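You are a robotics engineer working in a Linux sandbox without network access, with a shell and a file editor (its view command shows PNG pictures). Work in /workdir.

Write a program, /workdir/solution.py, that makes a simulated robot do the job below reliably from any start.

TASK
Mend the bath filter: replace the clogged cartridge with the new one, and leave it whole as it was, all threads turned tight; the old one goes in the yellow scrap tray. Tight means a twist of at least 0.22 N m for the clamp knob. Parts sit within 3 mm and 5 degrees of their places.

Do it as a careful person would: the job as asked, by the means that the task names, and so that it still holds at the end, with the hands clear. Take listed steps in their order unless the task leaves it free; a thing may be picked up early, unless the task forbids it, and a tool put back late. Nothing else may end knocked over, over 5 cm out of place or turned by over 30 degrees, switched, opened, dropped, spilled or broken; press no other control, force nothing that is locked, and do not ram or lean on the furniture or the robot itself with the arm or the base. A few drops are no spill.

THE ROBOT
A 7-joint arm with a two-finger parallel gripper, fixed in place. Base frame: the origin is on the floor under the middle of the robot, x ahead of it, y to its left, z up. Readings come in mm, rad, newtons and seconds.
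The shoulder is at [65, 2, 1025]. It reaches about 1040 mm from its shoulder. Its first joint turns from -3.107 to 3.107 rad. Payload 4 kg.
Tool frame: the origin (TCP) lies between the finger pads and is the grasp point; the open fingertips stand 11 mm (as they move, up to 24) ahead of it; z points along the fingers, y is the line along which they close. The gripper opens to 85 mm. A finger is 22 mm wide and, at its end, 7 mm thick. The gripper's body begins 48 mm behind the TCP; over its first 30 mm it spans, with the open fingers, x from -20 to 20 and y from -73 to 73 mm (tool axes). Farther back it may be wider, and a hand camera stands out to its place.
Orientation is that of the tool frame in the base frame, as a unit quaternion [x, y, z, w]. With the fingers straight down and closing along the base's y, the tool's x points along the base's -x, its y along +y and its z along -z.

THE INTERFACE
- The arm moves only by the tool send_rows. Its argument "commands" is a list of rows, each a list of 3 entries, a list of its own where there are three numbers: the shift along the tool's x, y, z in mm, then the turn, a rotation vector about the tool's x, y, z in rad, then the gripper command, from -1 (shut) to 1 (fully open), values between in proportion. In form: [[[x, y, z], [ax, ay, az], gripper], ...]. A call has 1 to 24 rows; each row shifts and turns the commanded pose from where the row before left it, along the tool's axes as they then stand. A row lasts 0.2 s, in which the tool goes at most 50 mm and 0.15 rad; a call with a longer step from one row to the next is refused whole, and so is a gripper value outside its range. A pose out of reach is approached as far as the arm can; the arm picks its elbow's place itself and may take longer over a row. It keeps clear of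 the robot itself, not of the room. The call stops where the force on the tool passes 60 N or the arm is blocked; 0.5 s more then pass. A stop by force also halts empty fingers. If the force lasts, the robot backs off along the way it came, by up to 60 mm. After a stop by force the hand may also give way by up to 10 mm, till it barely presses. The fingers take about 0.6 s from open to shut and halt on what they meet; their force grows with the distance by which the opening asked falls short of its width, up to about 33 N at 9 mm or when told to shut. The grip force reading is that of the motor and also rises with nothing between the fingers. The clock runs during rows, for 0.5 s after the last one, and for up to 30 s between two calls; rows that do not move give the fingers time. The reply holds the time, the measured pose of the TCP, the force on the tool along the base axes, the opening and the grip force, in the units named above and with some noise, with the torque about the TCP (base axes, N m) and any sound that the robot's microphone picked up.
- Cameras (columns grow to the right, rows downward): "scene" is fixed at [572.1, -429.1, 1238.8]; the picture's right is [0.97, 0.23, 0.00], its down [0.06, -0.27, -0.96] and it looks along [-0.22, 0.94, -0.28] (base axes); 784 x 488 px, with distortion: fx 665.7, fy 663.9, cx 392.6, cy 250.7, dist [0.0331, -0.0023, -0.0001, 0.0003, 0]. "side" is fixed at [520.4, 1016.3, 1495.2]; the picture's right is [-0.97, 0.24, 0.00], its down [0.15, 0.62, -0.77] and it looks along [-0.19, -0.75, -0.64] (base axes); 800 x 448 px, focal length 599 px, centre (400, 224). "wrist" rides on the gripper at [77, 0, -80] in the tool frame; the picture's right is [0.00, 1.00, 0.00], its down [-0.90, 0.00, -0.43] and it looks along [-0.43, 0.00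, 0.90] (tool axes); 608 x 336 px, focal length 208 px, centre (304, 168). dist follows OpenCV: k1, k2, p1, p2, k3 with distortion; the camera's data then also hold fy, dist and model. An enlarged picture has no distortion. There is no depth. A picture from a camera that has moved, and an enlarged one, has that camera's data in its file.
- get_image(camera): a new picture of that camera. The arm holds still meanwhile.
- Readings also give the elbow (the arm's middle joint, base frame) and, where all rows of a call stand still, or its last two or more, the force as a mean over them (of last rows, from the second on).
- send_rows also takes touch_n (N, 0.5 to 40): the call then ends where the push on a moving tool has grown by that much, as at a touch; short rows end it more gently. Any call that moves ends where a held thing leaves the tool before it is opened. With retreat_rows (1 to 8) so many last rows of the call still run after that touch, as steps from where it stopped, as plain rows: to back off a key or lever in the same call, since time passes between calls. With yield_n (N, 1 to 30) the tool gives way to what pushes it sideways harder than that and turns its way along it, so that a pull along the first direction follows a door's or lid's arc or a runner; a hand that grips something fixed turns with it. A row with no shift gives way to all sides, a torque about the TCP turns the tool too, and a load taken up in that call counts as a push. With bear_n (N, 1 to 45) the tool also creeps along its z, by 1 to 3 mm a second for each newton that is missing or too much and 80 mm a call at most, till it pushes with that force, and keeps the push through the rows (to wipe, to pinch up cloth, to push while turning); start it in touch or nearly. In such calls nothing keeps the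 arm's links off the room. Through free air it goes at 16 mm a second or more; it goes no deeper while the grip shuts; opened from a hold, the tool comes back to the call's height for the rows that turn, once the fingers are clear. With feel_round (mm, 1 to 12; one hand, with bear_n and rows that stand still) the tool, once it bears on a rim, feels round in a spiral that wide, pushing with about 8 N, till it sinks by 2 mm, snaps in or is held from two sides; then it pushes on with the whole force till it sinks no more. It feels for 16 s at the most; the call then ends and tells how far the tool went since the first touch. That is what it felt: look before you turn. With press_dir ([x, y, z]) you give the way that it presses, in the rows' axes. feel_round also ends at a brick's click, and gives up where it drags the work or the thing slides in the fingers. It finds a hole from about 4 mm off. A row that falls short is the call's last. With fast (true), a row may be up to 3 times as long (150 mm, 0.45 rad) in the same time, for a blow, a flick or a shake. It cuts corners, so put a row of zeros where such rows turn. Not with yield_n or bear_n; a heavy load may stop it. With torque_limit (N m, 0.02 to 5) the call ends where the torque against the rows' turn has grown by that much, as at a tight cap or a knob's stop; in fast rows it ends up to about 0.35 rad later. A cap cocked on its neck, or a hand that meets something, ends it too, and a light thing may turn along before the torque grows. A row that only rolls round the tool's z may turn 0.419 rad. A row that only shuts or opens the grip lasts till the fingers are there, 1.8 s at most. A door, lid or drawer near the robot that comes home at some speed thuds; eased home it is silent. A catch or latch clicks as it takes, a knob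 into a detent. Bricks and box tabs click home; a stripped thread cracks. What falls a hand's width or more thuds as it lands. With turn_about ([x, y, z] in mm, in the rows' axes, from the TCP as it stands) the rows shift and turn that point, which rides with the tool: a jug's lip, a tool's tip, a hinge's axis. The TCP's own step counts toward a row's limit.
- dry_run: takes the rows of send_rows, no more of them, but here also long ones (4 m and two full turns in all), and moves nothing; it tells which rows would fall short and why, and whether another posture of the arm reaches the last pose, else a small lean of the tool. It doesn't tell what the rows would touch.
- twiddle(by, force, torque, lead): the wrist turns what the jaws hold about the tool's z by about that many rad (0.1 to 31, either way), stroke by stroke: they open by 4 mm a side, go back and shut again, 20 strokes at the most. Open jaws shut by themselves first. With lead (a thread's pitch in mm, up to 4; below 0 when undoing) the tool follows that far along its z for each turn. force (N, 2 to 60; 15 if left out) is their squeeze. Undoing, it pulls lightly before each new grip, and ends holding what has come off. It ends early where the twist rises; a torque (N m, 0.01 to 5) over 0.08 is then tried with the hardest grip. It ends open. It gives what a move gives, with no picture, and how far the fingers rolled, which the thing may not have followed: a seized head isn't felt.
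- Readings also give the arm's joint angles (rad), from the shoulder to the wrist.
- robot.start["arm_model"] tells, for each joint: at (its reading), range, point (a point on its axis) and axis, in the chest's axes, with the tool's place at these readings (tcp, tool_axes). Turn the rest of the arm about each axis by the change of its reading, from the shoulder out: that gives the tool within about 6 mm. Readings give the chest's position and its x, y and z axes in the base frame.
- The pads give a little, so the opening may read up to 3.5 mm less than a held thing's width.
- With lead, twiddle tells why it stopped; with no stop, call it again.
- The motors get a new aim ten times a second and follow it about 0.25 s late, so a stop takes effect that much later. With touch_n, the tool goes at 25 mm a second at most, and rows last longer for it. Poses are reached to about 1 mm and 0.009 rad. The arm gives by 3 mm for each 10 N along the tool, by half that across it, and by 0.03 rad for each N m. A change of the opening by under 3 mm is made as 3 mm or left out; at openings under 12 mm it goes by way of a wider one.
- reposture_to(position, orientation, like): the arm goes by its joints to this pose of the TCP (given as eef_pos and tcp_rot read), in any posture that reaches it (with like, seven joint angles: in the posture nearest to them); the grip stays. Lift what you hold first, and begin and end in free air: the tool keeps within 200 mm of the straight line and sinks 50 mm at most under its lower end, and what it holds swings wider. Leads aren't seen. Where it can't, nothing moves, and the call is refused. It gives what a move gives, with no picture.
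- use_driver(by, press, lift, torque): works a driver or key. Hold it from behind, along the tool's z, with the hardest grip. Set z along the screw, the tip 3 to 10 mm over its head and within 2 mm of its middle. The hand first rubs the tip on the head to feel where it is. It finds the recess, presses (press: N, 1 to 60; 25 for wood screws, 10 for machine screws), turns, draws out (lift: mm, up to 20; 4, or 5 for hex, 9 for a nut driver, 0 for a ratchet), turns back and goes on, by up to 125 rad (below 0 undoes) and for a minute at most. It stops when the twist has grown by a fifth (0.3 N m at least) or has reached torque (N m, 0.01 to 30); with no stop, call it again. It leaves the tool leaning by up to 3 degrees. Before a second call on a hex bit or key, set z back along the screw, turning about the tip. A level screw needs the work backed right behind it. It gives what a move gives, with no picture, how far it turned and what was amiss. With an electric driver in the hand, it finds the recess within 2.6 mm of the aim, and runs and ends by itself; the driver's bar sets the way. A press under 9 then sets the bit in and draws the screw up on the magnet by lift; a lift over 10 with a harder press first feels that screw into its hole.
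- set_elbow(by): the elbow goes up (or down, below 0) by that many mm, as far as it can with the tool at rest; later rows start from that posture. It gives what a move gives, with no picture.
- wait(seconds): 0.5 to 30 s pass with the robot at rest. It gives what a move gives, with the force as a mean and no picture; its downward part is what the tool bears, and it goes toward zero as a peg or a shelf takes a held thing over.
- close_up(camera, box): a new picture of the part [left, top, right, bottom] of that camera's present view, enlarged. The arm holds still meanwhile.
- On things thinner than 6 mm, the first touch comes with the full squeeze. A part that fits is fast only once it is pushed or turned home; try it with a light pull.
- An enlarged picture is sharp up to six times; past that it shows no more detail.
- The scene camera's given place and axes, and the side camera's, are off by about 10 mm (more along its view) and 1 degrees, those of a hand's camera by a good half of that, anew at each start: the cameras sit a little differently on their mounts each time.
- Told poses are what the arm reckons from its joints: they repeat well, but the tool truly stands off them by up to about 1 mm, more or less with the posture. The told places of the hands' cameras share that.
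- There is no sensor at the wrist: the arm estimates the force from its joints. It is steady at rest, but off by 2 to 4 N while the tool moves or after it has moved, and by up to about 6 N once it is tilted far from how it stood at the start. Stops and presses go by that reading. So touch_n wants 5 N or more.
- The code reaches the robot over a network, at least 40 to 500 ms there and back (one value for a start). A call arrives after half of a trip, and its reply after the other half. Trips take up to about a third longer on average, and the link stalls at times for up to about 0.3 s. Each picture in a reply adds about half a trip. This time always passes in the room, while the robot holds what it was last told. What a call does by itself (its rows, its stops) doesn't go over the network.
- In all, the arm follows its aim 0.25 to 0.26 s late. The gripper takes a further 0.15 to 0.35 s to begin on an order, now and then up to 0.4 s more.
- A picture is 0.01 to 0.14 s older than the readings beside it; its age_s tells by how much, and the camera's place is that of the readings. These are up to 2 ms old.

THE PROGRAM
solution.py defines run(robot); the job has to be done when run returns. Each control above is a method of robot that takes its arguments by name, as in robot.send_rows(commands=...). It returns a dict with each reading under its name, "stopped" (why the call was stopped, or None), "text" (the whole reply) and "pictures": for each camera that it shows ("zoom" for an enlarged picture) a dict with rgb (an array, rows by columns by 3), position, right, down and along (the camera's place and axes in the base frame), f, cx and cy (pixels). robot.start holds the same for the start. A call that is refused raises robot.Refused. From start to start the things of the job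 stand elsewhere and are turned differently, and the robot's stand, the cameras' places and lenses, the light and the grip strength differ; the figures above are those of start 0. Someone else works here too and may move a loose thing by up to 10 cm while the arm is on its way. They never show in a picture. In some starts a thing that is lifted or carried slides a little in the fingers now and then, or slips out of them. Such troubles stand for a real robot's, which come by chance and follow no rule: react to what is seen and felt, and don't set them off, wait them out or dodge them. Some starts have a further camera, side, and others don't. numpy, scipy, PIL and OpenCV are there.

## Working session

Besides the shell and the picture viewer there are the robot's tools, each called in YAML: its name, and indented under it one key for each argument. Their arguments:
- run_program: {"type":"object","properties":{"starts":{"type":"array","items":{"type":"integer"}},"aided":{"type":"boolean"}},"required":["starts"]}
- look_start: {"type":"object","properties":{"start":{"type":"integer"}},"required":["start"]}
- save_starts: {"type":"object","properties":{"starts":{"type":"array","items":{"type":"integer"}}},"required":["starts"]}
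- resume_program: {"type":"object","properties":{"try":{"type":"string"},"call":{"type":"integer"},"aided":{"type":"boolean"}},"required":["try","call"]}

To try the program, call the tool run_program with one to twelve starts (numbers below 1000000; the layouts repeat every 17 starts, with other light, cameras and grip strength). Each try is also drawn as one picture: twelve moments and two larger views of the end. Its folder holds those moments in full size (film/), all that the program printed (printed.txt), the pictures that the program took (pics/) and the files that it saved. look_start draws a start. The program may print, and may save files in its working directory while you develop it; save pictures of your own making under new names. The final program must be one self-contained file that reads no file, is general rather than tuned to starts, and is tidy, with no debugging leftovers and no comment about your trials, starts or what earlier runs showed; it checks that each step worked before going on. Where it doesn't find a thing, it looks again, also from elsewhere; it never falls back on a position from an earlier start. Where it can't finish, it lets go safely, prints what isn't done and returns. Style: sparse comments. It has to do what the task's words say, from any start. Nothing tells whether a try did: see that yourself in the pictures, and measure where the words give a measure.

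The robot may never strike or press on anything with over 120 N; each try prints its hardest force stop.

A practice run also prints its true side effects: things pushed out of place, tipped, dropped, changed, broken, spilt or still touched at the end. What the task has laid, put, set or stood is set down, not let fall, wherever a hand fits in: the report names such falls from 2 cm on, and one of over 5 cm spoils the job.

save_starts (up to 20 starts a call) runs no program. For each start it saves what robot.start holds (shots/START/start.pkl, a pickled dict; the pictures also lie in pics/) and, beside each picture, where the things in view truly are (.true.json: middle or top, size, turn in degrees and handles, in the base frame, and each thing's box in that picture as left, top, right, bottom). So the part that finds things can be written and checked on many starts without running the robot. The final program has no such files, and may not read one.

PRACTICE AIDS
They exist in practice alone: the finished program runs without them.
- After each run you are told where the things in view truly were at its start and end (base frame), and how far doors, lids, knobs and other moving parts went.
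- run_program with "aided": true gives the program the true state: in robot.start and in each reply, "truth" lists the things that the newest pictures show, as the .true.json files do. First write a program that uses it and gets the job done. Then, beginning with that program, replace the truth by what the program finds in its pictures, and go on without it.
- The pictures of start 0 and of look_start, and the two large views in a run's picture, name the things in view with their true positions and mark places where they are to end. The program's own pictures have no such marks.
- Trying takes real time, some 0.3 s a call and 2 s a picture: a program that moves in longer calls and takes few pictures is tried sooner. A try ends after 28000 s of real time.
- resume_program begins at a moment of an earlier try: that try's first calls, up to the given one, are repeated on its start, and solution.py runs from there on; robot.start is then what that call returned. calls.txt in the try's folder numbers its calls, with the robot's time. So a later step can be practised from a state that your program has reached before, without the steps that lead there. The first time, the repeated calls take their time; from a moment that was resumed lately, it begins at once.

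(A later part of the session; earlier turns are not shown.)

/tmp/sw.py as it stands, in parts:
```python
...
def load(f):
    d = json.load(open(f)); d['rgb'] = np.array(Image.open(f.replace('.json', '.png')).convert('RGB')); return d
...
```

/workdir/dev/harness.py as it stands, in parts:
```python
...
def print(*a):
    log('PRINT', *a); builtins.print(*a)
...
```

run_program:
  starts: [723,8202,9010,9212,1309,1306,107,302,604,1413,1421,1416]

```text
start 723: the program ran to its end; ended at 607 s after 463 calls; force stops 0; side effects: none; picture: runs/064_start723/film.png
truly, at the start (base frame, mm): new cartridge middle [685.0, 103.0, 810.0], turned -43.0 degrees; filter bowl middle [495.0, 241.0, 862.0], turned -45.0 degrees; clamp knob middle [495.0, 241.0, 941.0], turned -45.0 degrees; clogged cartridge middle [495.0, 241.0, 854.0], turned -45.0 degrees; yellow scrap tray top [282.0, 344.0, 764.0], turned -83.0 degrees; filter base middle [495.0, 241.0, 850.0], turned -45.0 degrees; yellow scrap tray middle [282.0, 344.0, 777.0], turned -83.0 degrees
truly, at the end (base frame, mm): new cartridge middle [495.0, 241.0, 854.0], turned -22.0 degrees; filter bowl middle [496.0, 241.0, 862.0], turned -44.0 degrees; clamp knob middle [495.0, 241.0, 941.0], turned -60.0 degrees; clogged cartridge middle [278.0, 340.0, 814.0], turned -17.0 degrees; yellow scrap tray top [282.0, 344.0, 764.0], turned -83.0 degrees; filter base middle [495.0, 241.0, 850.0], turned -45.0 degrees; yellow scrap tray middle [282.0, 344.0, 777.0], turned -83.0 degrees
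The filter is mended.

start 8202: the program ran to its end; ended at 776 s after 493 calls; force stops 0; side effects: none; picture: runs/064_start8202/film.png
truly, at the start (base frame, mm): new cartridge middle [743.0, 295.0, 810.0], turned 153.0 degrees; filter bowl middle [495.0, 453.0, 862.0], turned -45.0 degrees; clamp knob middle [495.0, 453.0, 941.0], turned -45.0 degrees; clogged cartridge middle [495.0, 453.0, 854.0], turned -45.0 degrees; yellow scrap tray top [292.0, 596.0, 764.0], turned -24.0 degrees
truly, at the end (base frame, mm): new cartridge middle [494.0, 452.0, 854.0], turned 176.0 degrees; filter bowl middle [494.0, 451.0, 862.0], turned -46.0 degrees; clamp knob middle [495.0, 452.0, 941.0], turned -44.0 degrees; clogged cartridge middle [291.0, 601.0, 814.0], turned -22.0 degrees; yellow scrap tray top [292.0, 596.0, 764.0], turned -24.0 degrees; filter base middle [495.0, 452.0, 850.0], turned -45.0 degrees; yellow scrap tray middle [292.0, 596.0, 777.0], turned -24.0 degrees
Mishap: the filter bowl slipped out.
The filter is mended.

start 9010: the program ran to its end; ended at 849 s after 632 calls; force stops 0; side effects: none; picture: runs/064_start9010/film.png
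truly, at the start (base frame, mm): new cartridge middle [600.0, 332.0, 810.0], turned 74.0 degrees; filter bowl middle [495.0, 453.0, 862.0], turned -45.0 degrees; clamp knob middle [495.0, 453.0, 941.0], turned -45.0 degrees; clogged cartridge middle [495.0, 453.0, 854.0], turned -45.0 degrees; yellow scrap tray top [258.0, 563.0, 764.0], turned -41.0 degrees
truly, at the end (base frame, mm): new cartridge middle [494.0, 451.0, 854.0], turned 92.0 degrees; filter bowl middle [494.0, 453.0, 862.0], turned -4.0 degrees; clamp knob middle [494.0, 452.0, 941.0], turned -13.0 degrees; clogged cartridge middle [254.0, 560.0, 814.0], turned -20.0 degrees; yellow scrap tray top [258.0, 563.0, 764.0], turned -41.0 degrees; filter base middle [494.0, 452.0, 850.0], turned -45.0 degrees; yellow scrap tray middle [258.0, 563.0, 777.0], turned -41.0 degrees
Mishap: the new cartridge is not where it was.
Mishap: stopped in row 2: the held thing left the tool; the commanded pose is now the measured one.
Mishap: stopped in row 3: the held thing left the tool; the commanded pose is now the measured one.
Mishap: the filter bowl is not where it was.
Mishap: the clamp knob is not where it was.
Mishap: the fingers met something by the clamp knob.
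The filter is mended.

start 9212: the program ran to its end; ended at 704 s after 480 calls; force stops 0; side effects: none; picture: runs/064_start9212/film.png
truly, at the start (base frame, mm): new cartridge middle [668.0, 141.0, 810.0], turned -95.0 degrees; filter bowl middle [530.0, 276.0, 862.0], turned -45.0 degrees; clamp knob middle [530.0, 276.0, 941.0], turned -45.0 degrees; clogged cartridge middle [530.0, 276.0, 854.0], turned -45.0 degrees; yellow scrap tray top [308.0, 417.0, 764.0], turned -56.0 degrees; yellow scrap tray middle [308.0, 417.0, 777.0], turned -56.0 degrees
truly, at the end (base frame, mm): new cartridge middle [530.0, 276.0, 854.0], turned -76.0 degrees; filter bowl middle [531.0, 276.0, 862.0], turned -43.0 degrees; clamp knob middle [530.0, 276.0, 941.0], turned -71.0 degrees; clogged cartridge middle [302.0, 411.0, 814.0], turned -15.0 degrees; yellow scrap tray top [308.0, 417.0, 764.0], turned -56.0 degrees; filter base middle [530.0, 276.0, 850.0], turned -45.0 degrees; yellow scrap tray middle [308.0, 417.0, 777.0], turned -56.0 degrees
The filter is mended.

start 1309: the program ran to its end; ended at 660 s after 487 calls; force stops 0; side effects: none; picture: runs/064_start1309/film.png
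truly, at the start (base frame, mm): new cartridge middle [600.0, 331.0, 810.0], turned 74.0 degrees; filter bowl middle [495.0, 453.0, 862.0], turned -45.0 degrees; clamp knob middle [495.0, 453.0, 941.0], turned -45.0 degrees; clogged cartridge middle [495.0, 453.0, 854.0], turned -45.0 degrees; yellow scrap tray top [259.0, 563.0, 764.0], turned -41.0 degrees
truly, at the end (base frame, mm): new cartridge middle [495.0, 453.0, 854.0], turned 89.0 degrees; filter bowl middle [496.0, 453.0, 862.0], turned -45.0 degrees; clamp knob middle [495.0, 453.0, 941.0], turned -47.0 degrees; clogged cartridge middle [255.0, 561.0, 814.0], turned -20.0 degrees; yellow scrap tray top [259.0, 563.0, 764.0], turned -41.0 degrees; filter base middle [495.0, 453.0, 850.0], turned -45.0 degrees; yellow scrap tray middle [259.0, 563.0, 777.0], turned -41.0 degrees
Mishap: the new cartridge is not where it was.
The filter is mended.

start 1306: the program ran to its end; ended at 706 s after 504 calls; force stops 0; side effects: none; picture: runs/064_start1306/film.png
truly, at the start (base frame, mm): new cartridge middle [758.0, 262.0, 810.0], turned -86.0 degrees; filter bowl middle [566.0, 382.0, 862.0], turned -45.0 degrees; clamp knob middle [566.0, 382.0, 941.0], turned -45.0 degrees; clogged cartridge middle [566.0, 382.0, 854.0], turned -45.0 degrees; yellow scrap tray top [362.0, 562.0, 764.0], turned -39.0 degrees
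truly, at the end (base frame, mm): new cartridge middle [564.0, 381.0, 854.0], turned -69.0 degrees; filter bowl middle [565.0, 382.0, 862.0], turned -30.0 degrees; clamp knob middle [565.0, 381.0, 941.0], turned -63.0 degrees; clogged cartridge middle [361.0, 566.0, 814.0], turned -20.0 degrees; yellow scrap tray top [362.0, 562.0, 764.0], turned -39.0 degrees; filter base middle [565.0, 381.0, 850.0], turned -45.0 degrees; yellow scrap tray middle [362.0, 562.0, 777.0], turned -39.0 degrees
Mishap: stopped in row 2: the held thing left the tool; the commanded pose is now the measured one.
The filter is mended.

start 107: the program ran to its end; ended at 634 s after 476 calls; force stops 0; side effects: none; picture: runs/064_start107/film.png
truly, at the start (base frame, mm): new cartridge middle [614.0, 275.0, 810.0], turned 28.0 degrees; filter bowl middle [459.0, 347.0, 862.0], turned -45.0 degrees; clamp knob middle [459.0, 347.0, 941.0], turned -45.0 degrees; clogged cartridge middle [459.0, 347.0, 854.0], turned -45.0 degrees; yellow scrap tray top [279.0, 533.0, 764.0], turned -50.0 degrees; filter base middle [459.0, 347.0, 850.0], turned -45.0 degrees
truly, at the end (base frame, mm): new cartridge middle [460.0, 347.0, 854.0], turned 42.0 degrees; filter bowl middle [461.0, 347.0, 862.0], turned -41.0 degrees; clamp knob middle [460.0, 347.0, 941.0], turned -48.0 degrees; clogged cartridge middle [272.0, 534.0, 814.0], turned -17.0 degrees; yellow scrap tray top [279.0, 533.0, 764.0], turned -50.0 degrees; filter base middle [460.0, 347.0, 850.0], turned -45.0 degrees; yellow scrap tray middle [279.0, 533.0, 777.0], turned -50.0 degrees
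The filter is mended.

start 302: the program ran to its end; ended at 825 s after 473 calls; force stops 0; side effects: none; picture: runs/064_start302/film.png
truly, at the start (base frame, mm): new cartridge middle [785.0, 202.0, 810.0], turned 177.0 degrees; filter bowl middle [636.0, 311.0, 862.0], turned -45.0 degrees; clamp knob middle [636.0, 311.0, 941.0], turned -45.0 degrees; clogged cartridge middle [636.0, 311.0, 854.0], turned -45.0 degrees; yellow scrap tray top [418.0, 492.0, 764.0], turned -40.0 degrees
truly, at the end (base frame, mm): new cartridge middle [636.0, 311.0, 854.0], turned -170.0 degrees; filter bowl middle [637.0, 312.0, 862.0], turned -44.0 degrees; clamp knob middle [637.0, 311.0, 941.0], turned 123.0 degrees; clogged cartridge middle [411.0, 491.0, 814.0], turned -20.0 degrees; yellow scrap tray top [418.0, 492.0, 764.0], turned -40.0 degrees; filter base middle [637.0, 311.0, 850.0], turned -45.0 degrees
The filter is mended.

start 604: the program ran to its end; ended at 789 s after 503 calls; force stops 0; side effects: none; picture: runs/064_start604/film.png
truly, at the start (base frame, mm): new cartridge middle [685.0, 103.0, 810.0], turned -43.0 degrees; filter bowl middle [495.0, 241.0, 862.0], turned -45.0 degrees; clamp knob middle [495.0, 241.0, 941.0], turned -45.0 degrees; clogged cartridge middle [495.0, 241.0, 854.0], turned -45.0 degrees; yellow scrap tray top [282.0, 344.0, 764.0], turned -83.0 degrees; filter base middle [495.0, 241.0, 850.0], turned -45.0 degrees
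truly, at the end (base frame, mm): new cartridge middle [497.0, 241.0, 854.0], turned -23.0 degrees; filter bowl middle [497.0, 242.0, 862.0], turned -43.0 degrees; clamp knob middle [496.0, 241.0, 941.0], turned -71.0 degrees; clogged cartridge middle [279.0, 339.0, 814.0], turned -17.0 degrees; yellow scrap tray top [282.0, 344.0, 764.0], turned -83.0 degrees; filter base middle [496.0, 241.0, 850.0], turned -45.0 degrees; yellow scrap tray middle [282.0, 344.0, 777.0], turned -83.0 degrees
Mishap: something is in the way.
The filter is mended.

start 1413: the program ran to its end; ended at 696 s after 529 calls; force stops 0; side effects: none; picture: runs/064_start1413/film.png
truly, at the start (base frame, mm): new cartridge middle [720.0, 191.0, 810.0], turned 15.0 degrees; filter bowl middle [601.0, 347.0, 862.0], turned -45.0 degrees; clamp knob middle [601.0, 347.0, 941.0], turned -45.0 degrees; clogged cartridge middle [601.0, 347.0, 854.0], turned -45.0 degrees; yellow scrap tray top [434.0, 501.0, 764.0], turned -49.0 degrees
truly, at the end (base frame, mm): new cartridge middle [601.0, 347.0, 854.0], turned 32.0 degrees; filter bowl middle [601.0, 347.0, 862.0], turned -40.0 degrees; clamp knob middle [601.0, 347.0, 941.0], turned -62.0 degrees; clogged cartridge middle [432.0, 503.0, 814.0], turned -24.0 degrees; yellow scrap tray top [434.0, 501.0, 764.0], turned -49.0 degrees; filter base middle [601.0, 347.0, 850.0], turned -45.0 degrees; yellow scrap tray middle [434.0, 501.0, 777.0], turned -49.0 degrees
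The filter is mended.

start 1421: the program ran to its end; ended at 752 s after 475 calls; force stops 0; side effects: none; picture: runs/064_start1421/film.png
truly, at the start (base frame, mm): new cartridge middle [627.0, 190.0, 810.0], turned 149.0 degrees; filter bowl middle [530.0, 417.0, 862.0], turned -45.0 degrees; clamp knob middle [530.0, 417.0, 941.0], turned -45.0 degrees; clogged cartridge middle [530.0, 417.0, 854.0], turned -45.0 degrees; yellow scrap tray top [295.0, 528.0, 764.0], turned -61.0 degrees; filter base middle [530.0, 417.0, 850.0], turned -45.0 degrees
truly, at the end (base frame, mm): new cartridge middle [529.0, 417.0, 854.0], turned 176.0 degrees; filter bowl middle [530.0, 417.0, 862.0], turned -41.0 degrees; clamp knob middle [530.0, 417.0, 941.0], turned -56.0 degrees; clogged cartridge middle [289.0, 524.0, 814.0], turned -20.0 degrees; yellow scrap tray top [295.0, 528.0, 764.0], turned -61.0 degrees; filter base middle [530.0, 417.0, 850.0], turned -45.0 degrees; yellow scrap tray middle [295.0, 528.0, 777.0], turned -61.0 degrees
The filter is mended.

start 1416: the program ran to its end; ended at 663 s after 473 calls; force stops 0; side effects: none; picture: runs/064_start1416/film.png
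truly, at the start (base frame, mm): new cartridge middle [614.0, 275.0, 810.0], turned 28.0 degrees; filter bowl middle [459.0, 347.0, 862.0], turned -45.0 degrees; clamp knob middle [459.0, 347.0, 941.0], turned -45.0 degrees; clogged cartridge middle [459.0, 347.0, 854.0], turned -45.0 degrees; yellow scrap tray top [279.0, 533.0, 764.0], turned -50.0 degrees
truly, at the end (base frame, mm): new cartridge middle [460.0, 347.0, 854.0], turned 43.0 degrees; filter bowl middle [460.0, 347.0, 862.0], turned -45.0 degrees; clamp knob middle [460.0, 347.0, 941.0], turned -53.0 degrees; clogged cartridge middle [274.0, 534.0, 814.0], turned -18.0 degrees; yellow scrap tray top [279.0, 533.0, 764.0], turned -50.0 degrees; filter base middle [460.0, 347.0, 850.0], turned -45.0 degrees; yellow scrap tray middle [279.0, 533.0, 777.0], turned -50.0 degrees
The filter is mended.
```

View /workdir/runs/064_start9010/film.png

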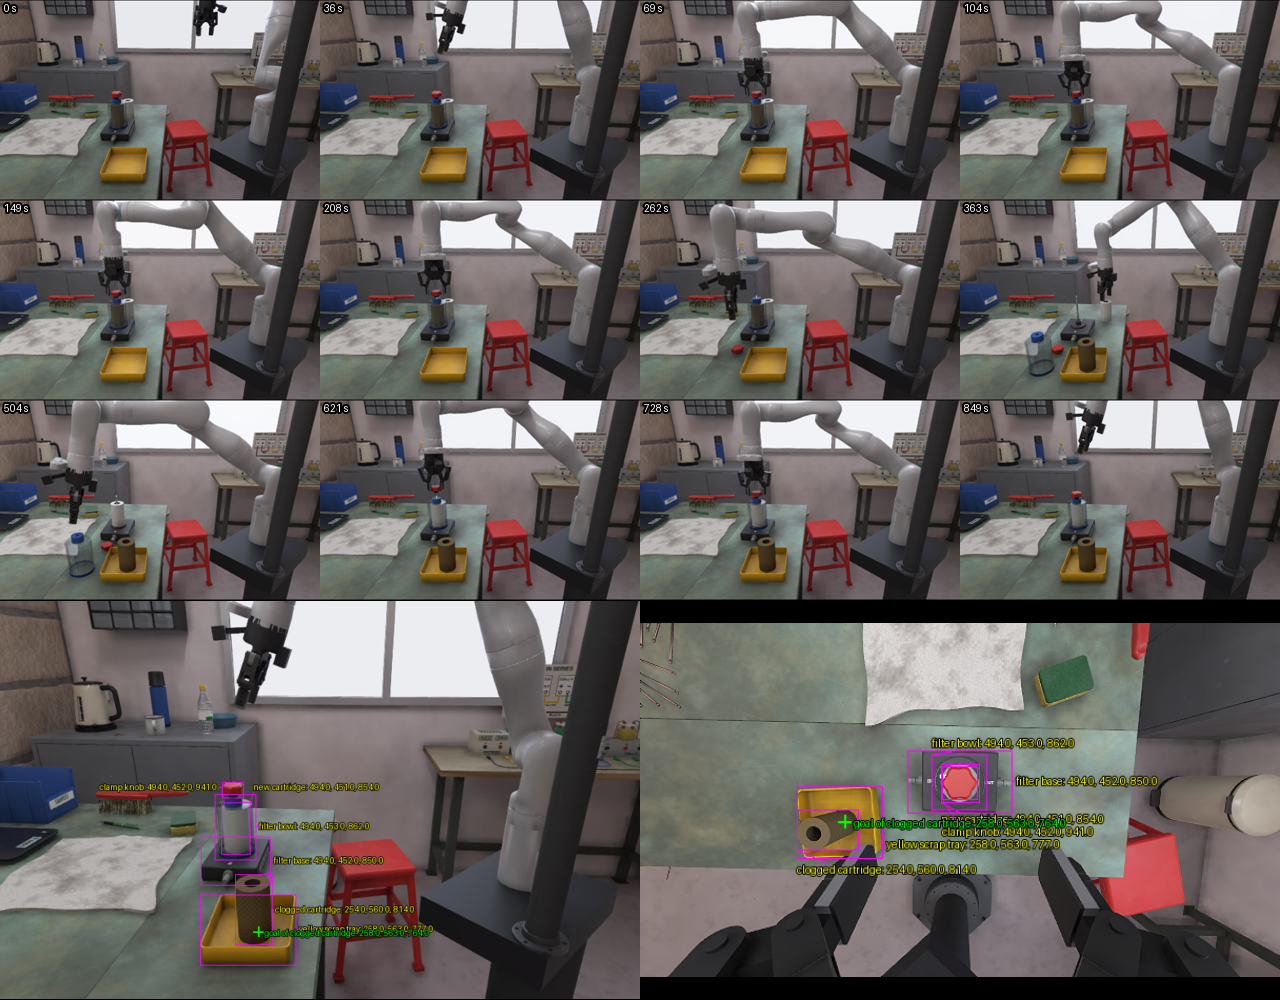

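```bash
cd /workdir; ls runs/064_start604; head -3 runs/064_start604/calls.txt; grep -v "send_rows$\|close_up$\|get_image$" runs/064_start604/calls.txt | head -60 | tr '\n' ';'; echo; grep -h -B3 "something is in the way\.\|follow something" runs/0[3-6]*/log.txt | cut -c1-230 | head -40
```

```text
calls.txt
film
film.png
pics
printed.txt
solution.py
1 0.2 s get_image
2 0.6 s get_image
3 1.0 s get_image
5 9.3 s reposture_to;29 39.1 s reposture_to;34 47.4 s reposture_to;39 55.4 s reposture_to;43 62.0 s reposture_to;48 68.8 s dry_run;169 268.3 s dry_run;185 292.4 s dry_run;201 312.3 s dry_run;217 337.6 s dry_run;233 356.7 s dry_run;251 383.4 s reposture_to;256 386.7 s dry_run;269 403.2 s dry_run;286 425.8 s dry_run;302 444.4 s dry_run;310 460.1 s dry_run;323 482.2 s dry_run;338 496.1 s dry_run;355 520.4 s dry_run;369 540.1 s dry_run;496 781.1 s reposture_to;502 788.0 s reposture_to;
   #176 send 1  t 480.7 [660.8, 217.3, 825.5] F [0.4, 0.9, -2.1] -0.04 o 43.2 41.9 j [0.3, 1.0, 0.1, 1.0, -0.2, 1.2, 0.2] 
   #177 send 2 {'touch_n': 8} t 482.4 [660.8, 218.5, 812.4] F [0.2, 0.9, 0.1] -0.14 o 43.6 42.1 j [0.3, 1.0, 0.1, 1.0, -0.2, 1.1, 0.2] stopped in row 2: the force on the tool changed by as much as was aske
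 !! park something is in the way
PRINT Mishap: something is in the way.
--
 !! lower_over_stud something is in the way
 !! bring_to_stud something is in the way
 !! fit something is in the way
PRINT Mishap: something is in the way.
--
 !! lower_over_stud something is in the way
 !! bring_to_stud something is in the way
 !! fit something is in the way
PRINT Mishap: something is in the way.
--
 !! lower_over_stud something is in the way
 !! bring_to_stud something is in the way
 !! fit something is in the way
PRINT Mishap: something is in the way.
--
 !! lower_over_stud something is in the way
 !! bring_to_stud something is in the way
 !! fit something is in the way
PRINT Mishap: something is in the way.
--
 !! lower_over_stud something is in the way
 !! bring_to_stud something is in the way
 !! fit something is in the way
PRINT Mishap: something is in the way.
--
 !! lower_over_stud something is in the way
 !! bring_to_stud something is in the way
 !! fit something is in the way
PRINT Mishap: something is in the way.
--
 !! lower_over_stud something is in the way
 !! bring_to_stud something is in the way
 !! fit something is in the way
PRINT Mishap: something is in the way.
--
```

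```bash
cd /workdir; sed -n 284,303p runs/064_start604/calls.txt | tr '\n' ';'; python - <<'E'
import glob, json, cv2, numpy as np
calls = [l.split() for l in open('runs/064_start604/calls.txt')]
pc = [int(c[0]) for c in calls if c[-1] in ('close_up', 'get_image')]
fs = sorted(f for f in glob.glob('runs/064_start604/pics/*.png'))
print(len(pc), len(fs), fs[:5])
fs = fs[len(fs) - len(pc):]
ims = []
for c, f in zip(pc, fs):
    if 283 <= c <= 303:
        im = cv2.resize(cv2.imread(f), (456, 252)); cv2.putText(im, str(c), (5, 20), 0, 0.7, (0, 255, 255), 2); ims.append(im)
        print(c, json.load(open(f.replace('png', 'json')))['position'])
while len(ims) % 3: ims.append(ims[0] * 0)
cv2.imwrite('/tmp/m.png', np.vstack([np.hstack(ims[i:i + 3]) for i in range(0, len(ims), 3)]))
E
```

```text
284 423.9 s close_up;285 425.4 s send_rows;286 425.8 s dry_run;287 426.8 s send_rows;288 430.3 s send_rows;289 433.3 s send_rows;290 433.6 s close_up;291 434.7 s send_rows;292 435.7 s send_rows;293 436.0 s close_up;294 438.2 s send_rows;295 438.5 s close_up;296 439.6 s send_rows;297 440.5 s send_rows;298 441.9 s send_rows;299 442.2 s close_up;300 443.6 s send_rows;301 443.9 s close_up;302 444.4 s dry_run;303 446.3 s send_rows;123 126 ['runs/064_start604/pics/000_scene.png', 'runs/064_start604/pics/000_side.png', 'runs/064_start604/pics/000_wrist.png', 'runs/064_start604/pics/001_scene.png', 'runs/064_start604/pics/002_wrist.png']
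284 [564.9, 278.7, 1020.4]
290 [370.8, 638.3, 1027.2]
293 [372.3, 636.8, 1028.3]
295 [372.3, 637.3, 996.1]
299 [370.7, 637.9, 996.7]
301 [371.0, 637.6, 1021.0]
```

View /tmp/m.png

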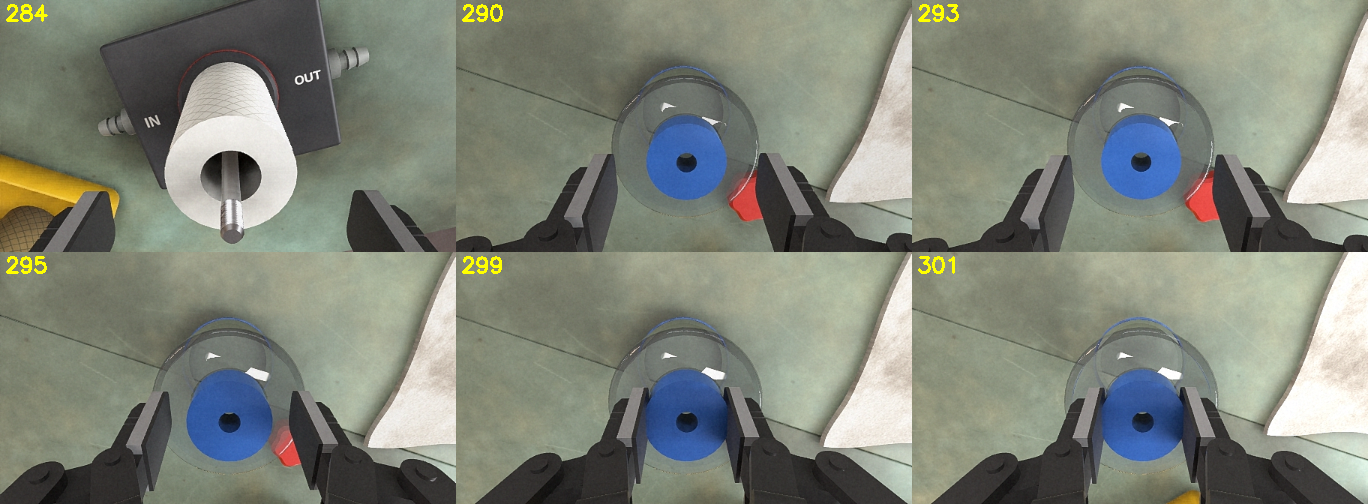

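```bash
cd /workdir; sed -n 302,345p runs/064_start604/calls.txt | tr '\n' ';'; python - <<'E'
import glob, json, cv2, numpy as np
calls = [l.split() for l in open('runs/064_start604/calls.txt')]
pc = [int(c[0]) for c in calls if c[-1] in ('close_up', 'get_image')]
fs = sorted(f for f in glob.glob('runs/064_start604/pics/*.png'))
fs = fs[len(fs) - len(pc):]
ims = []
for c, f in zip(pc, fs):
    if 303 <= c <= 356:
        im = cv2.resize(cv2.imread(f), (380, 210)); cv2.putText(im, str(c), (5, 20), 0, 0.7, (0, 255, 255), 2); ims.append(im)
        print(c, json.load(open(f.replace('png', 'json')))['position'])
while len(ims) % 4: ims.append(ims[0] * 0)
cv2.imwrite('/tmp/m.png', np.vstack([np.hstack(ims[i:i + 4]) for i in range(0, len(ims), 4)]))
E
```

```text
302 444.4 s dry_run;303 446.3 s send_rows;304 446.5 s close_up;305 449.5 s send_rows;306 450.5 s send_rows;307 450.8 s close_up;308 457.2 s send_rows;309 459.9 s send_rows;310 460.1 s dry_run;311 463.7 s send_rows;312 471.5 s send_rows;313 471.7 s close_up;314 472.8 s send_rows;315 473.9 s send_rows;316 475.6 s send_rows;317 475.9 s close_up;318 477.7 s send_rows;319 478.0 s close_up;320 480.1 s send_rows;321 481.5 s send_rows;322 481.8 s close_up;323 482.2 s dry_run;324 483.3 s send_rows;325 484.2 s send_rows;326 484.5 s close_up;327 485.7 s send_rows;328 487.4 s send_rows;329 487.6 s close_up;330 489.8 s send_rows;331 490.1 s close_up;332 491.2 s send_rows;333 492.2 s send_rows;334 493.8 s send_rows;335 494.0 s close_up;336 495.4 s send_rows;337 495.6 s close_up;338 496.1 s dry_run;339 498.0 s send_rows;340 498.3 s close_up;341 501.4 s send_rows;342 502.3 s send_rows;343 502.6 s close_up;344 503.7 s send_rows;345 509.8 s send_rows;304 [371.3, 638.1, 1188.0]
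307 [543.8, 267.4, 1192.9]
313 [369.8, 636.7, 1032.4]
317 [370.1, 637.2, 1011.9]
319 [370.3, 637.3, 999.8]
322 [370.6, 636.8, 1033.8]
326 [371.1, 637.4, 1028.6]
329 [370.1, 636.3, 1028.6]
331 [369.9, 635.9, 996.2]
335 [369.8, 636.9, 997.1]
337 [369.0, 636.7, 1022.2]
340 [370.5, 637.5, 1187.3]
343 [543.0, 268.3, 1191.6]
346 [542.8, 266.2, 1058.9]
350 [543.3, 266.8, 1033.4]
353 [543.2, 266.9, 1073.4]
```

View /tmp/m.png

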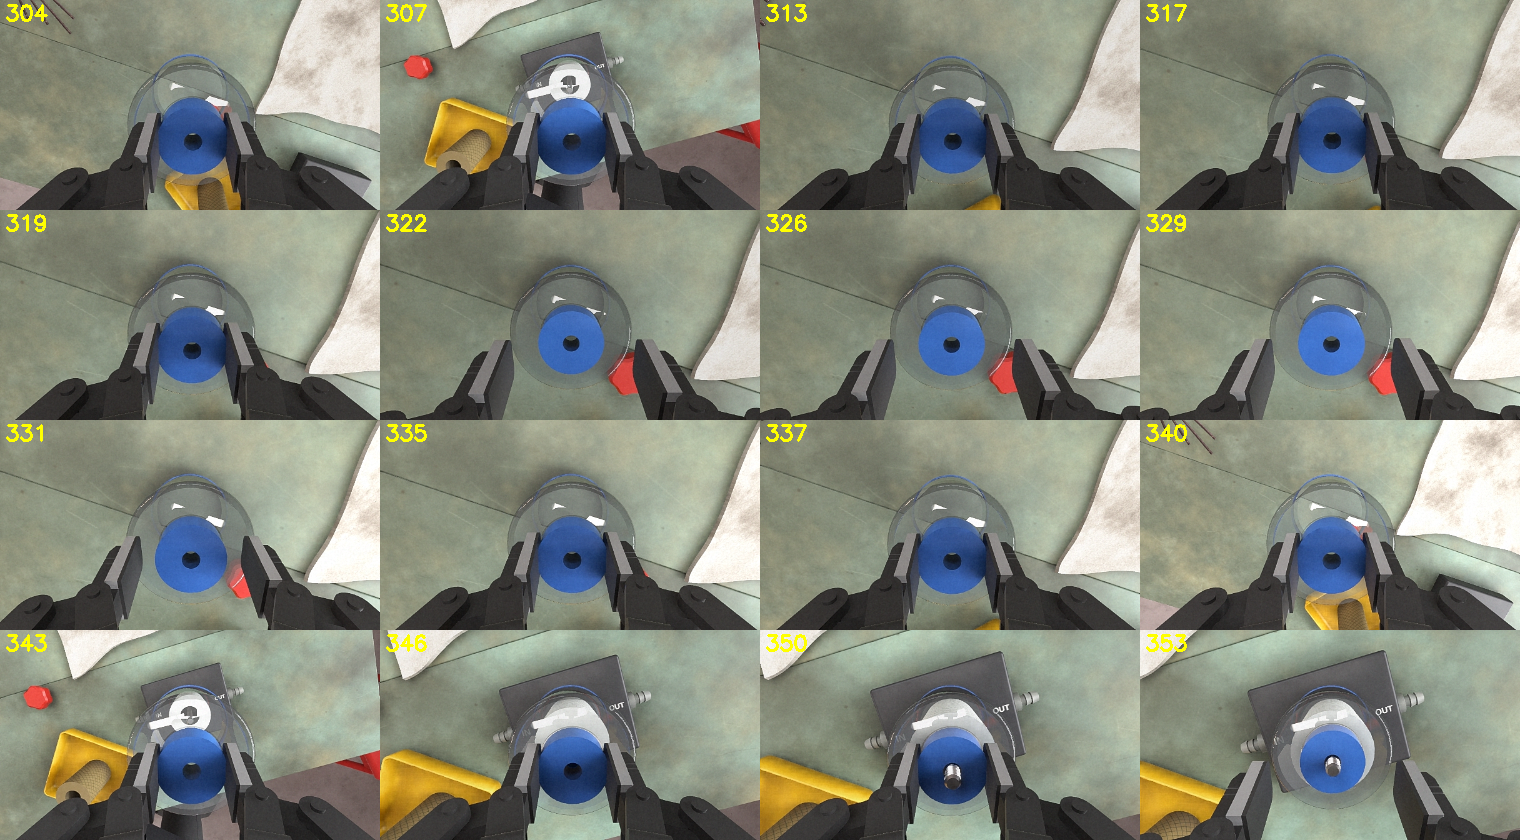

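```bash
cd /workdir; python - <<'E'
import ast, re, collections
src = open('solution.py').read(); t = ast.parse(src)
words = collections.Counter(re.findall(r'\w+', src))
names = [n.name for n in ast.walk(t) if isinstance(n, (ast.FunctionDef, ast.ClassDef))]
names += [a.asname or a.name for n in ast.walk(t) if isinstance(n, (ast.Import, ast.ImportFrom)) for a in n.names]
names += [x.id for n in t.body if isinstance(n, ast.Assign) for x in ast.walk(n.targets[0]) if isinstance(x, ast.Name)]
print('unused:', [n for n in names if words[n] < 2])
for f in ast.walk(t):
    if isinstance(f, ast.FunctionDef):
        st = {x.id for x in ast.walk(f) if isinstance(x, ast.Name) and isinstance(x.ctx, ast.Store)} | {a.arg for a in f.args.args}
        ld = {x.id for x in ast.walk(f) if isinstance(x, ast.Name) and isinstance(x.ctx, ast.Load)}
        if st - ld - {'_', 'self'}: print(f.name, st - ld - {'_', 'self'})
E
grep -n "#" solution.py | grep -v -- "-----"; grep -n "print(" solution.py; md5sum solution.py
```

```text
unused: ['run', '__matmul__']
red_patches {'count'}
87:    drums: tuple                            # visible cylinders: (radius, top, bottom)
88:    bores: tuple                            # visible holes: (radius, z)
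89:    solid: tuple                            # outer profile: (radius, z)
90:    rests: tuple                            # tilts at which it can lie
91:    width: float = field(compare=False)     # where it is gripped
92:    grip: float = field(compare=False)      # depth of the pads under the top face
93:    leans: tuple = field(compare=False)     # least and greatest angle between the hand and its axis
94:    lean: float = 0                         # of the hand that carries it; a leaning hand reaches farther
120:BELLY = replace(BOWL, width=81, grip=100, leans=(1.3, 1.85))     # the same bowl, gripped round its body
308:    if part is KNOB and abs(pose.axis[2]) < 0.3:    # on its rim, the knob's size tells little about its range
348:    if part is KNOB:    # glare on its glossy top says little against it
449:# where a part's lowest point can rest: on the bench, on the filter's base, or caught on what stands there
519:        darkest = usual - np.interp(usual, [5.3, 5.5], [0.7, 0.25])    # a washed-out bench is brighter than it shows
592:WRIST, REACH = 310, 716     # from the TCP back to the wrist, and from there to the shoulder
783:FLAT = np.pi / 12       # the knob is gripped this far round from a lobe, and from there every 30 degrees
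785:CAUTIONS = (45, 7), (20, 7), (0, 7), (0, 0)     # the height given to unknown things, and the margin kept from all
834:        self.held = None                      # the part in the fingers
835:        self.hold = self.first_hold = None    # its pose in the tool's frame, now and when it was gripped
836:        self.blocked = []                     # grasps that came to nothing
1398:                print(f'Mishap: {mishap}.')
1430:    print('Not done: ' + ', '.join(step[0] for step in steps) if steps else 'The filter is mended.')
ce7512871d554ce340c3829480085bfd  solution.py
```

run_program:
  starts: [1501,1502,1503,1504,1505,1506,1507,1508,1509,1510,1511,1512]

```text
start 1501: the program ran to its end; ended at 687 s after 477 calls; force stops 0; side effects: none; picture: runs/065_start1501/film.png
truly, at the start (base frame, mm): new cartridge middle [614.0, 275.0, 810.0], turned 28.0 degrees; filter bowl middle [459.0, 347.0, 862.0], turned -45.0 degrees; clamp knob middle [459.0, 347.0, 941.0], turned -45.0 degrees; clogged cartridge middle [459.0, 347.0, 854.0], turned -45.0 degrees; yellow scrap tray top [279.0, 533.0, 764.0], turned -50.0 degrees
truly, at the end (base frame, mm): new cartridge middle [460.0, 347.0, 854.0], turned 42.0 degrees; filter bowl middle [461.0, 347.0, 862.0], turned -44.0 degrees; clamp knob middle [460.0, 347.0, 941.0], turned -54.0 degrees; clogged cartridge middle [272.0, 530.0, 814.0], turned -17.0 degrees; yellow scrap tray top [279.0, 533.0, 764.0], turned -50.0 degrees; filter base middle [460.0, 347.0, 850.0], turned -45.0 degrees; yellow scrap tray middle [279.0, 533.0, 777.0], turned -50.0 degrees
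The filter is mended.

start 1502: the program ran to its end; ended at 854 s after 482 calls; force stops 0; side effects: none; picture: runs/065_start1502/film.png
truly, at the start (base frame, mm): new cartridge middle [502.0, 143.0, 810.0], turned -145.0 degrees; filter bowl middle [424.0, 311.0, 862.0], turned -45.0 degrees; clamp knob middle [424.0, 311.0, 941.0], turned -45.0 degrees; clogged cartridge middle [424.0, 311.0, 854.0], turned -45.0 degrees; yellow scrap tray top [246.0, 440.0, 764.0], turned -30.0 degrees
truly, at the end (base frame, mm): new cartridge middle [424.0, 311.0, 854.0], turned -123.0 degrees; filter bowl middle [424.0, 311.0, 862.0], turned -41.0 degrees; clamp knob middle [424.0, 311.0, 941.0], turned -52.0 degrees; clogged cartridge middle [249.0, 447.0, 814.0], turned -18.0 degrees; yellow scrap tray top [246.0, 440.0, 764.0], turned -30.0 degrees; filter base middle [424.0, 311.0, 850.0], turned -45.0 degrees; yellow scrap tray middle [246.0, 440.0, 777.0], turned -30.0 degrees
Mishap: the clamp knob is not where it was.
The filter is mended.

start 1503: the program ran to its end; ended at 656 s after 473 calls; force stops 0; side effects: none; picture: runs/065_start1503/film.png
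truly, at the start (base frame, mm): new cartridge middle [618.0, 149.0, 810.0], turned 115.0 degrees; filter bowl middle [601.0, 346.0, 862.0], turned -45.0 degrees; clamp knob middle [601.0, 346.0, 941.0], turned -45.0 degrees; clogged cartridge middle [601.0, 346.0, 854.0], turned -45.0 degrees; yellow scrap tray top [451.0, 509.0, 764.0], turned -53.0 degrees
truly, at the end (base frame, mm): new cartridge middle [600.0, 346.0, 854.0], turned 133.0 degrees; filter bowl middle [601.0, 347.0, 862.0], turned -44.0 degrees; clamp knob middle [601.0, 346.0, 941.0], turned -61.0 degrees; clogged cartridge middle [449.0, 510.0, 814.0], turned -24.0 degrees; yellow scrap tray top [452.0, 509.0, 764.0], turned -53.0 degrees; filter base middle [601.0, 346.0, 850.0], turned -45.0 degrees; yellow scrap tray middle [452.0, 509.0, 777.0], turned -53.0 degrees
The filter is mended.

start 1504: the program ran to its end; ended at 685 s after 522 calls; force stops 0; side effects: none; picture: runs/065_start1504/film.png
truly, at the start (base frame, mm): new cartridge middle [743.0, 295.0, 810.0], turned 153.0 degrees; filter bowl middle [495.0, 453.0, 862.0], turned -45.0 degrees; clamp knob middle [495.0, 453.0, 941.0], turned -45.0 degrees; clogged cartridge middle [495.0, 453.0, 854.0], turned -45.0 degrees; yellow scrap tray top [292.0, 596.0, 764.0], turned -24.0 degrees
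truly, at the end (base frame, mm): new cartridge middle [495.0, 452.0, 854.0], turned 180.0 degrees; filter bowl middle [495.0, 453.0, 862.0], turned -46.0 degrees; clamp knob middle [495.0, 453.0, 941.0], turned -52.0 degrees; clogged cartridge middle [287.0, 601.0, 814.0], turned -26.0 degrees; yellow scrap tray top [292.0, 596.0, 764.0], turned -24.0 degrees; filter base middle [495.0, 453.0, 850.0], turned -45.0 degrees; yellow scrap tray middle [292.0, 596.0, 777.0], turned -24.0 degrees
Mishap: stopped in row 6: the held thing left the tool; the commanded pose is now the measured one.
Mishap: stopped in row 8: the held thing left the tool; the commanded pose is now the measured one.
The filter is mended.

start 1505: the program ran to its end; ended at 677 s after 473 calls; force stops 0; side effects: none; picture: runs/065_start1505/film.png
truly, at the start (base frame, mm): new cartridge middle [685.0, 103.0, 810.0], turned -43.0 degrees; filter bowl middle [495.0, 241.0, 862.0], turned -45.0 degrees; clamp knob middle [495.0, 241.0, 941.0], turned -45.0 degrees; clogged cartridge middle [495.0, 241.0, 854.0], turned -45.0 degrees; yellow scrap tray top [282.0, 344.0, 764.0], turned -83.0 degrees
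truly, at the end (base frame, mm): new cartridge middle [495.0, 240.0, 854.0], turned -22.0 degrees; filter bowl middle [495.0, 241.0, 862.0], turned -43.0 degrees; clamp knob middle [495.0, 240.0, 941.0], turned -65.0 degrees; clogged cartridge middle [279.0, 340.0, 814.0], turned -17.0 degrees; yellow scrap tray top [282.0, 344.0, 764.0], turned -83.0 degrees; filter base middle [495.0, 240.0, 850.0], turned -45.0 degrees; yellow scrap tray middle [282.0, 344.0, 777.0], turned -83.0 degrees
The filter is mended.

start 1506: the program ran to its end; ended at 723 s after 483 calls; force stops 0; side effects: none; picture: runs/065_start1506/film.png
truly, at the start (base frame, mm): new cartridge middle [627.0, 190.0, 810.0], turned 149.0 degrees; filter bowl middle [530.0, 417.0, 862.0], turned -45.0 degrees; clamp knob middle [530.0, 417.0, 941.0], turned -45.0 degrees; clogged cartridge middle [530.0, 417.0, 854.0], turned -45.0 degrees; yellow scrap tray top [295.0, 528.0, 764.0], turned -61.0 degrees; yellow scrap tray middle [295.0, 528.0, 777.0], turned -61.0 degrees
truly, at the end (base frame, mm): new cartridge middle [530.0, 417.0, 854.0], turned 174.0 degrees; filter bowl middle [531.0, 417.0, 862.0], turned -45.0 degrees; clamp knob middle [530.0, 417.0, 941.0], turned 127.0 degrees; clogged cartridge middle [295.0, 529.0, 814.0], turned -20.0 degrees; yellow scrap tray top [295.0, 528.0, 764.0], turned -61.0 degrees; filter base middle [530.0, 417.0, 850.0], turned -45.0 degrees; yellow scrap tray middle [295.0, 528.0, 777.0], turned -61.0 degrees
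The filter is mended.

start 1507: the program ran to its end; ended at 652 s after 475 calls; force stops 0; side effects: none; picture: runs/065_start1507/film.png
truly, at the start (base frame, mm): new cartridge middle [791.0, 181.0, 810.0], turned -142.0 degrees; filter bowl middle [601.0, 347.0, 862.0], turned -45.0 degrees; clamp knob middle [601.0, 347.0, 941.0], turned -45.0 degrees; clogged cartridge middle [601.0, 347.0, 854.0], turned -45.0 degrees; yellow scrap tray top [382.0, 490.0, 764.0], turned -67.0 degrees
truly, at the end (base frame, mm): new cartridge middle [602.0, 347.0, 854.0], turned -123.0 degrees; filter bowl middle [603.0, 347.0, 862.0], turned -43.0 degrees; clamp knob middle [602.0, 347.0, 941.0], turned -55.0 degrees; clogged cartridge middle [376.0, 491.0, 814.0], turned -20.0 degrees; yellow scrap tray top [383.0, 490.0, 764.0], turned -67.0 degrees; filter base middle [602.0, 347.0, 850.0], turned -45.0 degrees; yellow scrap tray middle [383.0, 490.0, 777.0], turned -67.0 degrees
The filter is mended.

start 1508: the program ran to its end; ended at 623 s after 469 calls; force stops 0; side effects: none; picture: runs/065_start1508/film.png
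truly, at the start (base frame, mm): new cartridge middle [708.0, 157.0, 810.0], turned 102.0 degrees; filter bowl middle [530.0, 276.0, 862.0], turned -45.0 degrees; clamp knob middle [530.0, 276.0, 941.0], turned -45.0 degrees; clogged cartridge middle [530.0, 276.0, 854.0], turned -45.0 degrees; yellow scrap tray top [321.0, 417.0, 764.0], turned -63.0 degrees
truly, at the end (base frame, mm): new cartridge middle [530.0, 276.0, 854.0], turned 119.0 degrees; filter bowl middle [531.0, 275.0, 862.0], turned -44.0 degrees; clamp knob middle [530.0, 276.0, 941.0], turned -64.0 degrees; clogged cartridge middle [317.0, 415.0, 814.0], turned -16.0 degrees; yellow scrap tray top [322.0, 418.0, 764.0], turned -63.0 degrees; filter base middle [530.0, 276.0, 850.0], turned -45.0 degrees; yellow scrap tray middle [322.0, 418.0, 777.0], turned -63.0 degrees
The filter is mended.

start 1509: the program ran to its end; ended at 798 s after 460 calls; force stops 0; side effects: none; picture: runs/065_start1509/film.png
truly, at the start (base frame, mm): new cartridge middle [785.0, 202.0, 810.0], turned 177.0 degrees; filter bowl middle [636.0, 311.0, 862.0], turned -45.0 degrees; clamp knob middle [636.0, 311.0, 941.0], turned -45.0 degrees; clogged cartridge middle [636.0, 311.0, 854.0], turned -45.0 degrees; yellow scrap tray top [418.0, 492.0, 764.0], turned -40.0 degrees; yellow scrap tray middle [418.0, 492.0, 777.0], turned -40.0 degrees
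truly, at the end (base frame, mm): new cartridge middle [635.0, 310.0, 854.0], turned -170.0 degrees; filter bowl middle [636.0, 311.0, 862.0], turned -46.0 degrees; clamp knob middle [636.0, 310.0, 941.0], turned -66.0 degrees; clogged cartridge middle [417.0, 495.0, 814.0], turned -19.0 degrees; yellow scrap tray top [418.0, 493.0, 764.0], turned -40.0 degrees; filter base middle [636.0, 310.0, 850.0], turned -46.0 degrees
The filter is mended.

start 1510: the program ran to its end; ended at 646 s after 481 calls; force stops 0; side effects: none; picture: runs/065_start1510/film.png
truly, at the start (base frame, mm): new cartridge middle [758.0, 262.0, 810.0], turned -86.0 degrees; filter bowl middle [566.0, 382.0, 862.0], turned -45.0 degrees; clamp knob middle [566.0, 382.0, 941.0], turned -45.0 degrees; clogged cartridge middle [566.0, 382.0, 854.0], turned -45.0 degrees; yellow scrap tray top [362.0, 562.0, 764.0], turned -39.0 degrees
truly, at the end (base frame, mm): new cartridge middle [565.0, 381.0, 854.0], turned -69.0 degrees; filter bowl middle [565.0, 382.0, 862.0], turned -41.0 degrees; clamp knob middle [565.0, 382.0, 941.0], turned -56.0 degrees; clogged cartridge middle [362.0, 565.0, 814.0], turned -20.0 degrees; yellow scrap tray top [362.0, 562.0, 764.0], turned -39.0 degrees; filter base middle [565.0, 382.0, 850.0], turned -45.0 degrees; yellow scrap tray middle [362.0, 562.0, 777.0], turned -39.0 degrees
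The filter is mended.

start 1511: the program ran to its end; ended at 811 s after 466 calls; force stops 0; side effects: none; picture: runs/065_start1511/film.png
truly, at the start (base frame, mm): new cartridge middle [668.0, 141.0, 810.0], turned -95.0 degrees; filter bowl middle [530.0, 276.0, 862.0], turned -45.0 degrees; clamp knob middle [530.0, 276.0, 941.0], turned -45.0 degrees; clogged cartridge middle [530.0, 276.0, 854.0], turned -45.0 degrees; yellow scrap tray top [308.0, 417.0, 764.0], turned -56.0 degrees; filter base middle [530.0, 276.0, 850.0], turned -45.0 degrees; yellow scrap tray middle [308.0, 417.0, 777.0], turned -56.0 degrees
truly, at the end (base frame, mm): new cartridge middle [530.0, 276.0, 854.0], turned -77.0 degrees; filter bowl middle [530.0, 276.0, 862.0], turned -45.0 degrees; clamp knob middle [530.0, 276.0, 941.0], turned -56.0 degrees; clogged cartridge middle [305.0, 416.0, 814.0], turned -15.0 degrees; yellow scrap tray top [309.0, 417.0, 764.0], turned -56.0 degrees; filter base middle [530.0, 276.0, 850.0], turned -45.0 degrees; yellow scrap tray middle [309.0, 417.0, 777.0], turned -56.0 degrees
The filter is mended.

start 1512: the program ran to its end; ended at 826 s after 574 calls; force stops 0; side effects: none; picture: runs/065_start1512/film.png
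truly, at the start (base frame, mm): new cartridge middle [561.0, 142.0, 810.0], turned -37.0 degrees; filter bowl middle [424.0, 311.0, 862.0], turned -45.0 degrees; clamp knob middle [424.0, 311.0, 941.0], turned -45.0 degrees; clogged cartridge middle [424.0, 311.0, 854.0], turned -45.0 degrees; yellow scrap tray top [261.0, 437.0, 764.0], turned -52.0 degrees; yellow scrap tray middle [261.0, 437.0, 777.0], turned -52.0 degrees
truly, at the end (base frame, mm): new cartridge middle [423.0, 311.0, 854.0], turned -151.0 degrees; filter bowl middle [424.0, 311.0, 862.0], turned -44.0 degrees; clamp knob middle [424.0, 311.0, 941.0], turned -50.0 degrees; clogged cartridge middle [260.0, 435.0, 814.0], turned -20.0 degrees; yellow scrap tray top [261.0, 437.0, 764.0], turned -52.0 degrees; filter base middle [424.0, 311.0, 850.0], turned -45.0 degrees; yellow scrap tray middle [261.0, 437.0, 777.0], turned -52.0 degrees
Mishap: stopped in row 5: the held thing left the tool; the commanded pose is now the measured one.
Mishap: the new cartridge is not where it was.
Mishap: the new cartridge slipped out.
The filter is mended.
```

```bash
cd /workdir; md5sum solution.py; wc -l solution.py; ls runs | tail -15; ls runs/065_start1512; grep -nE "open\(|np\.load|pickle|truth|imread" solution.py | head
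```

```text
ce7512871d554ce340c3829480085bfd  solution.py
1430 solution.py
064_start8202
064_start9010
064_start9212
065_start1501
065_start1502
065_start1503
065_start1504
065_start1505
065_start1506
065_start1507
065_start1508
065_start1509
065_start1510
065_start1511
065_start1512
calls.txt
film
film.png
pics
printed.txt
solution.py
```

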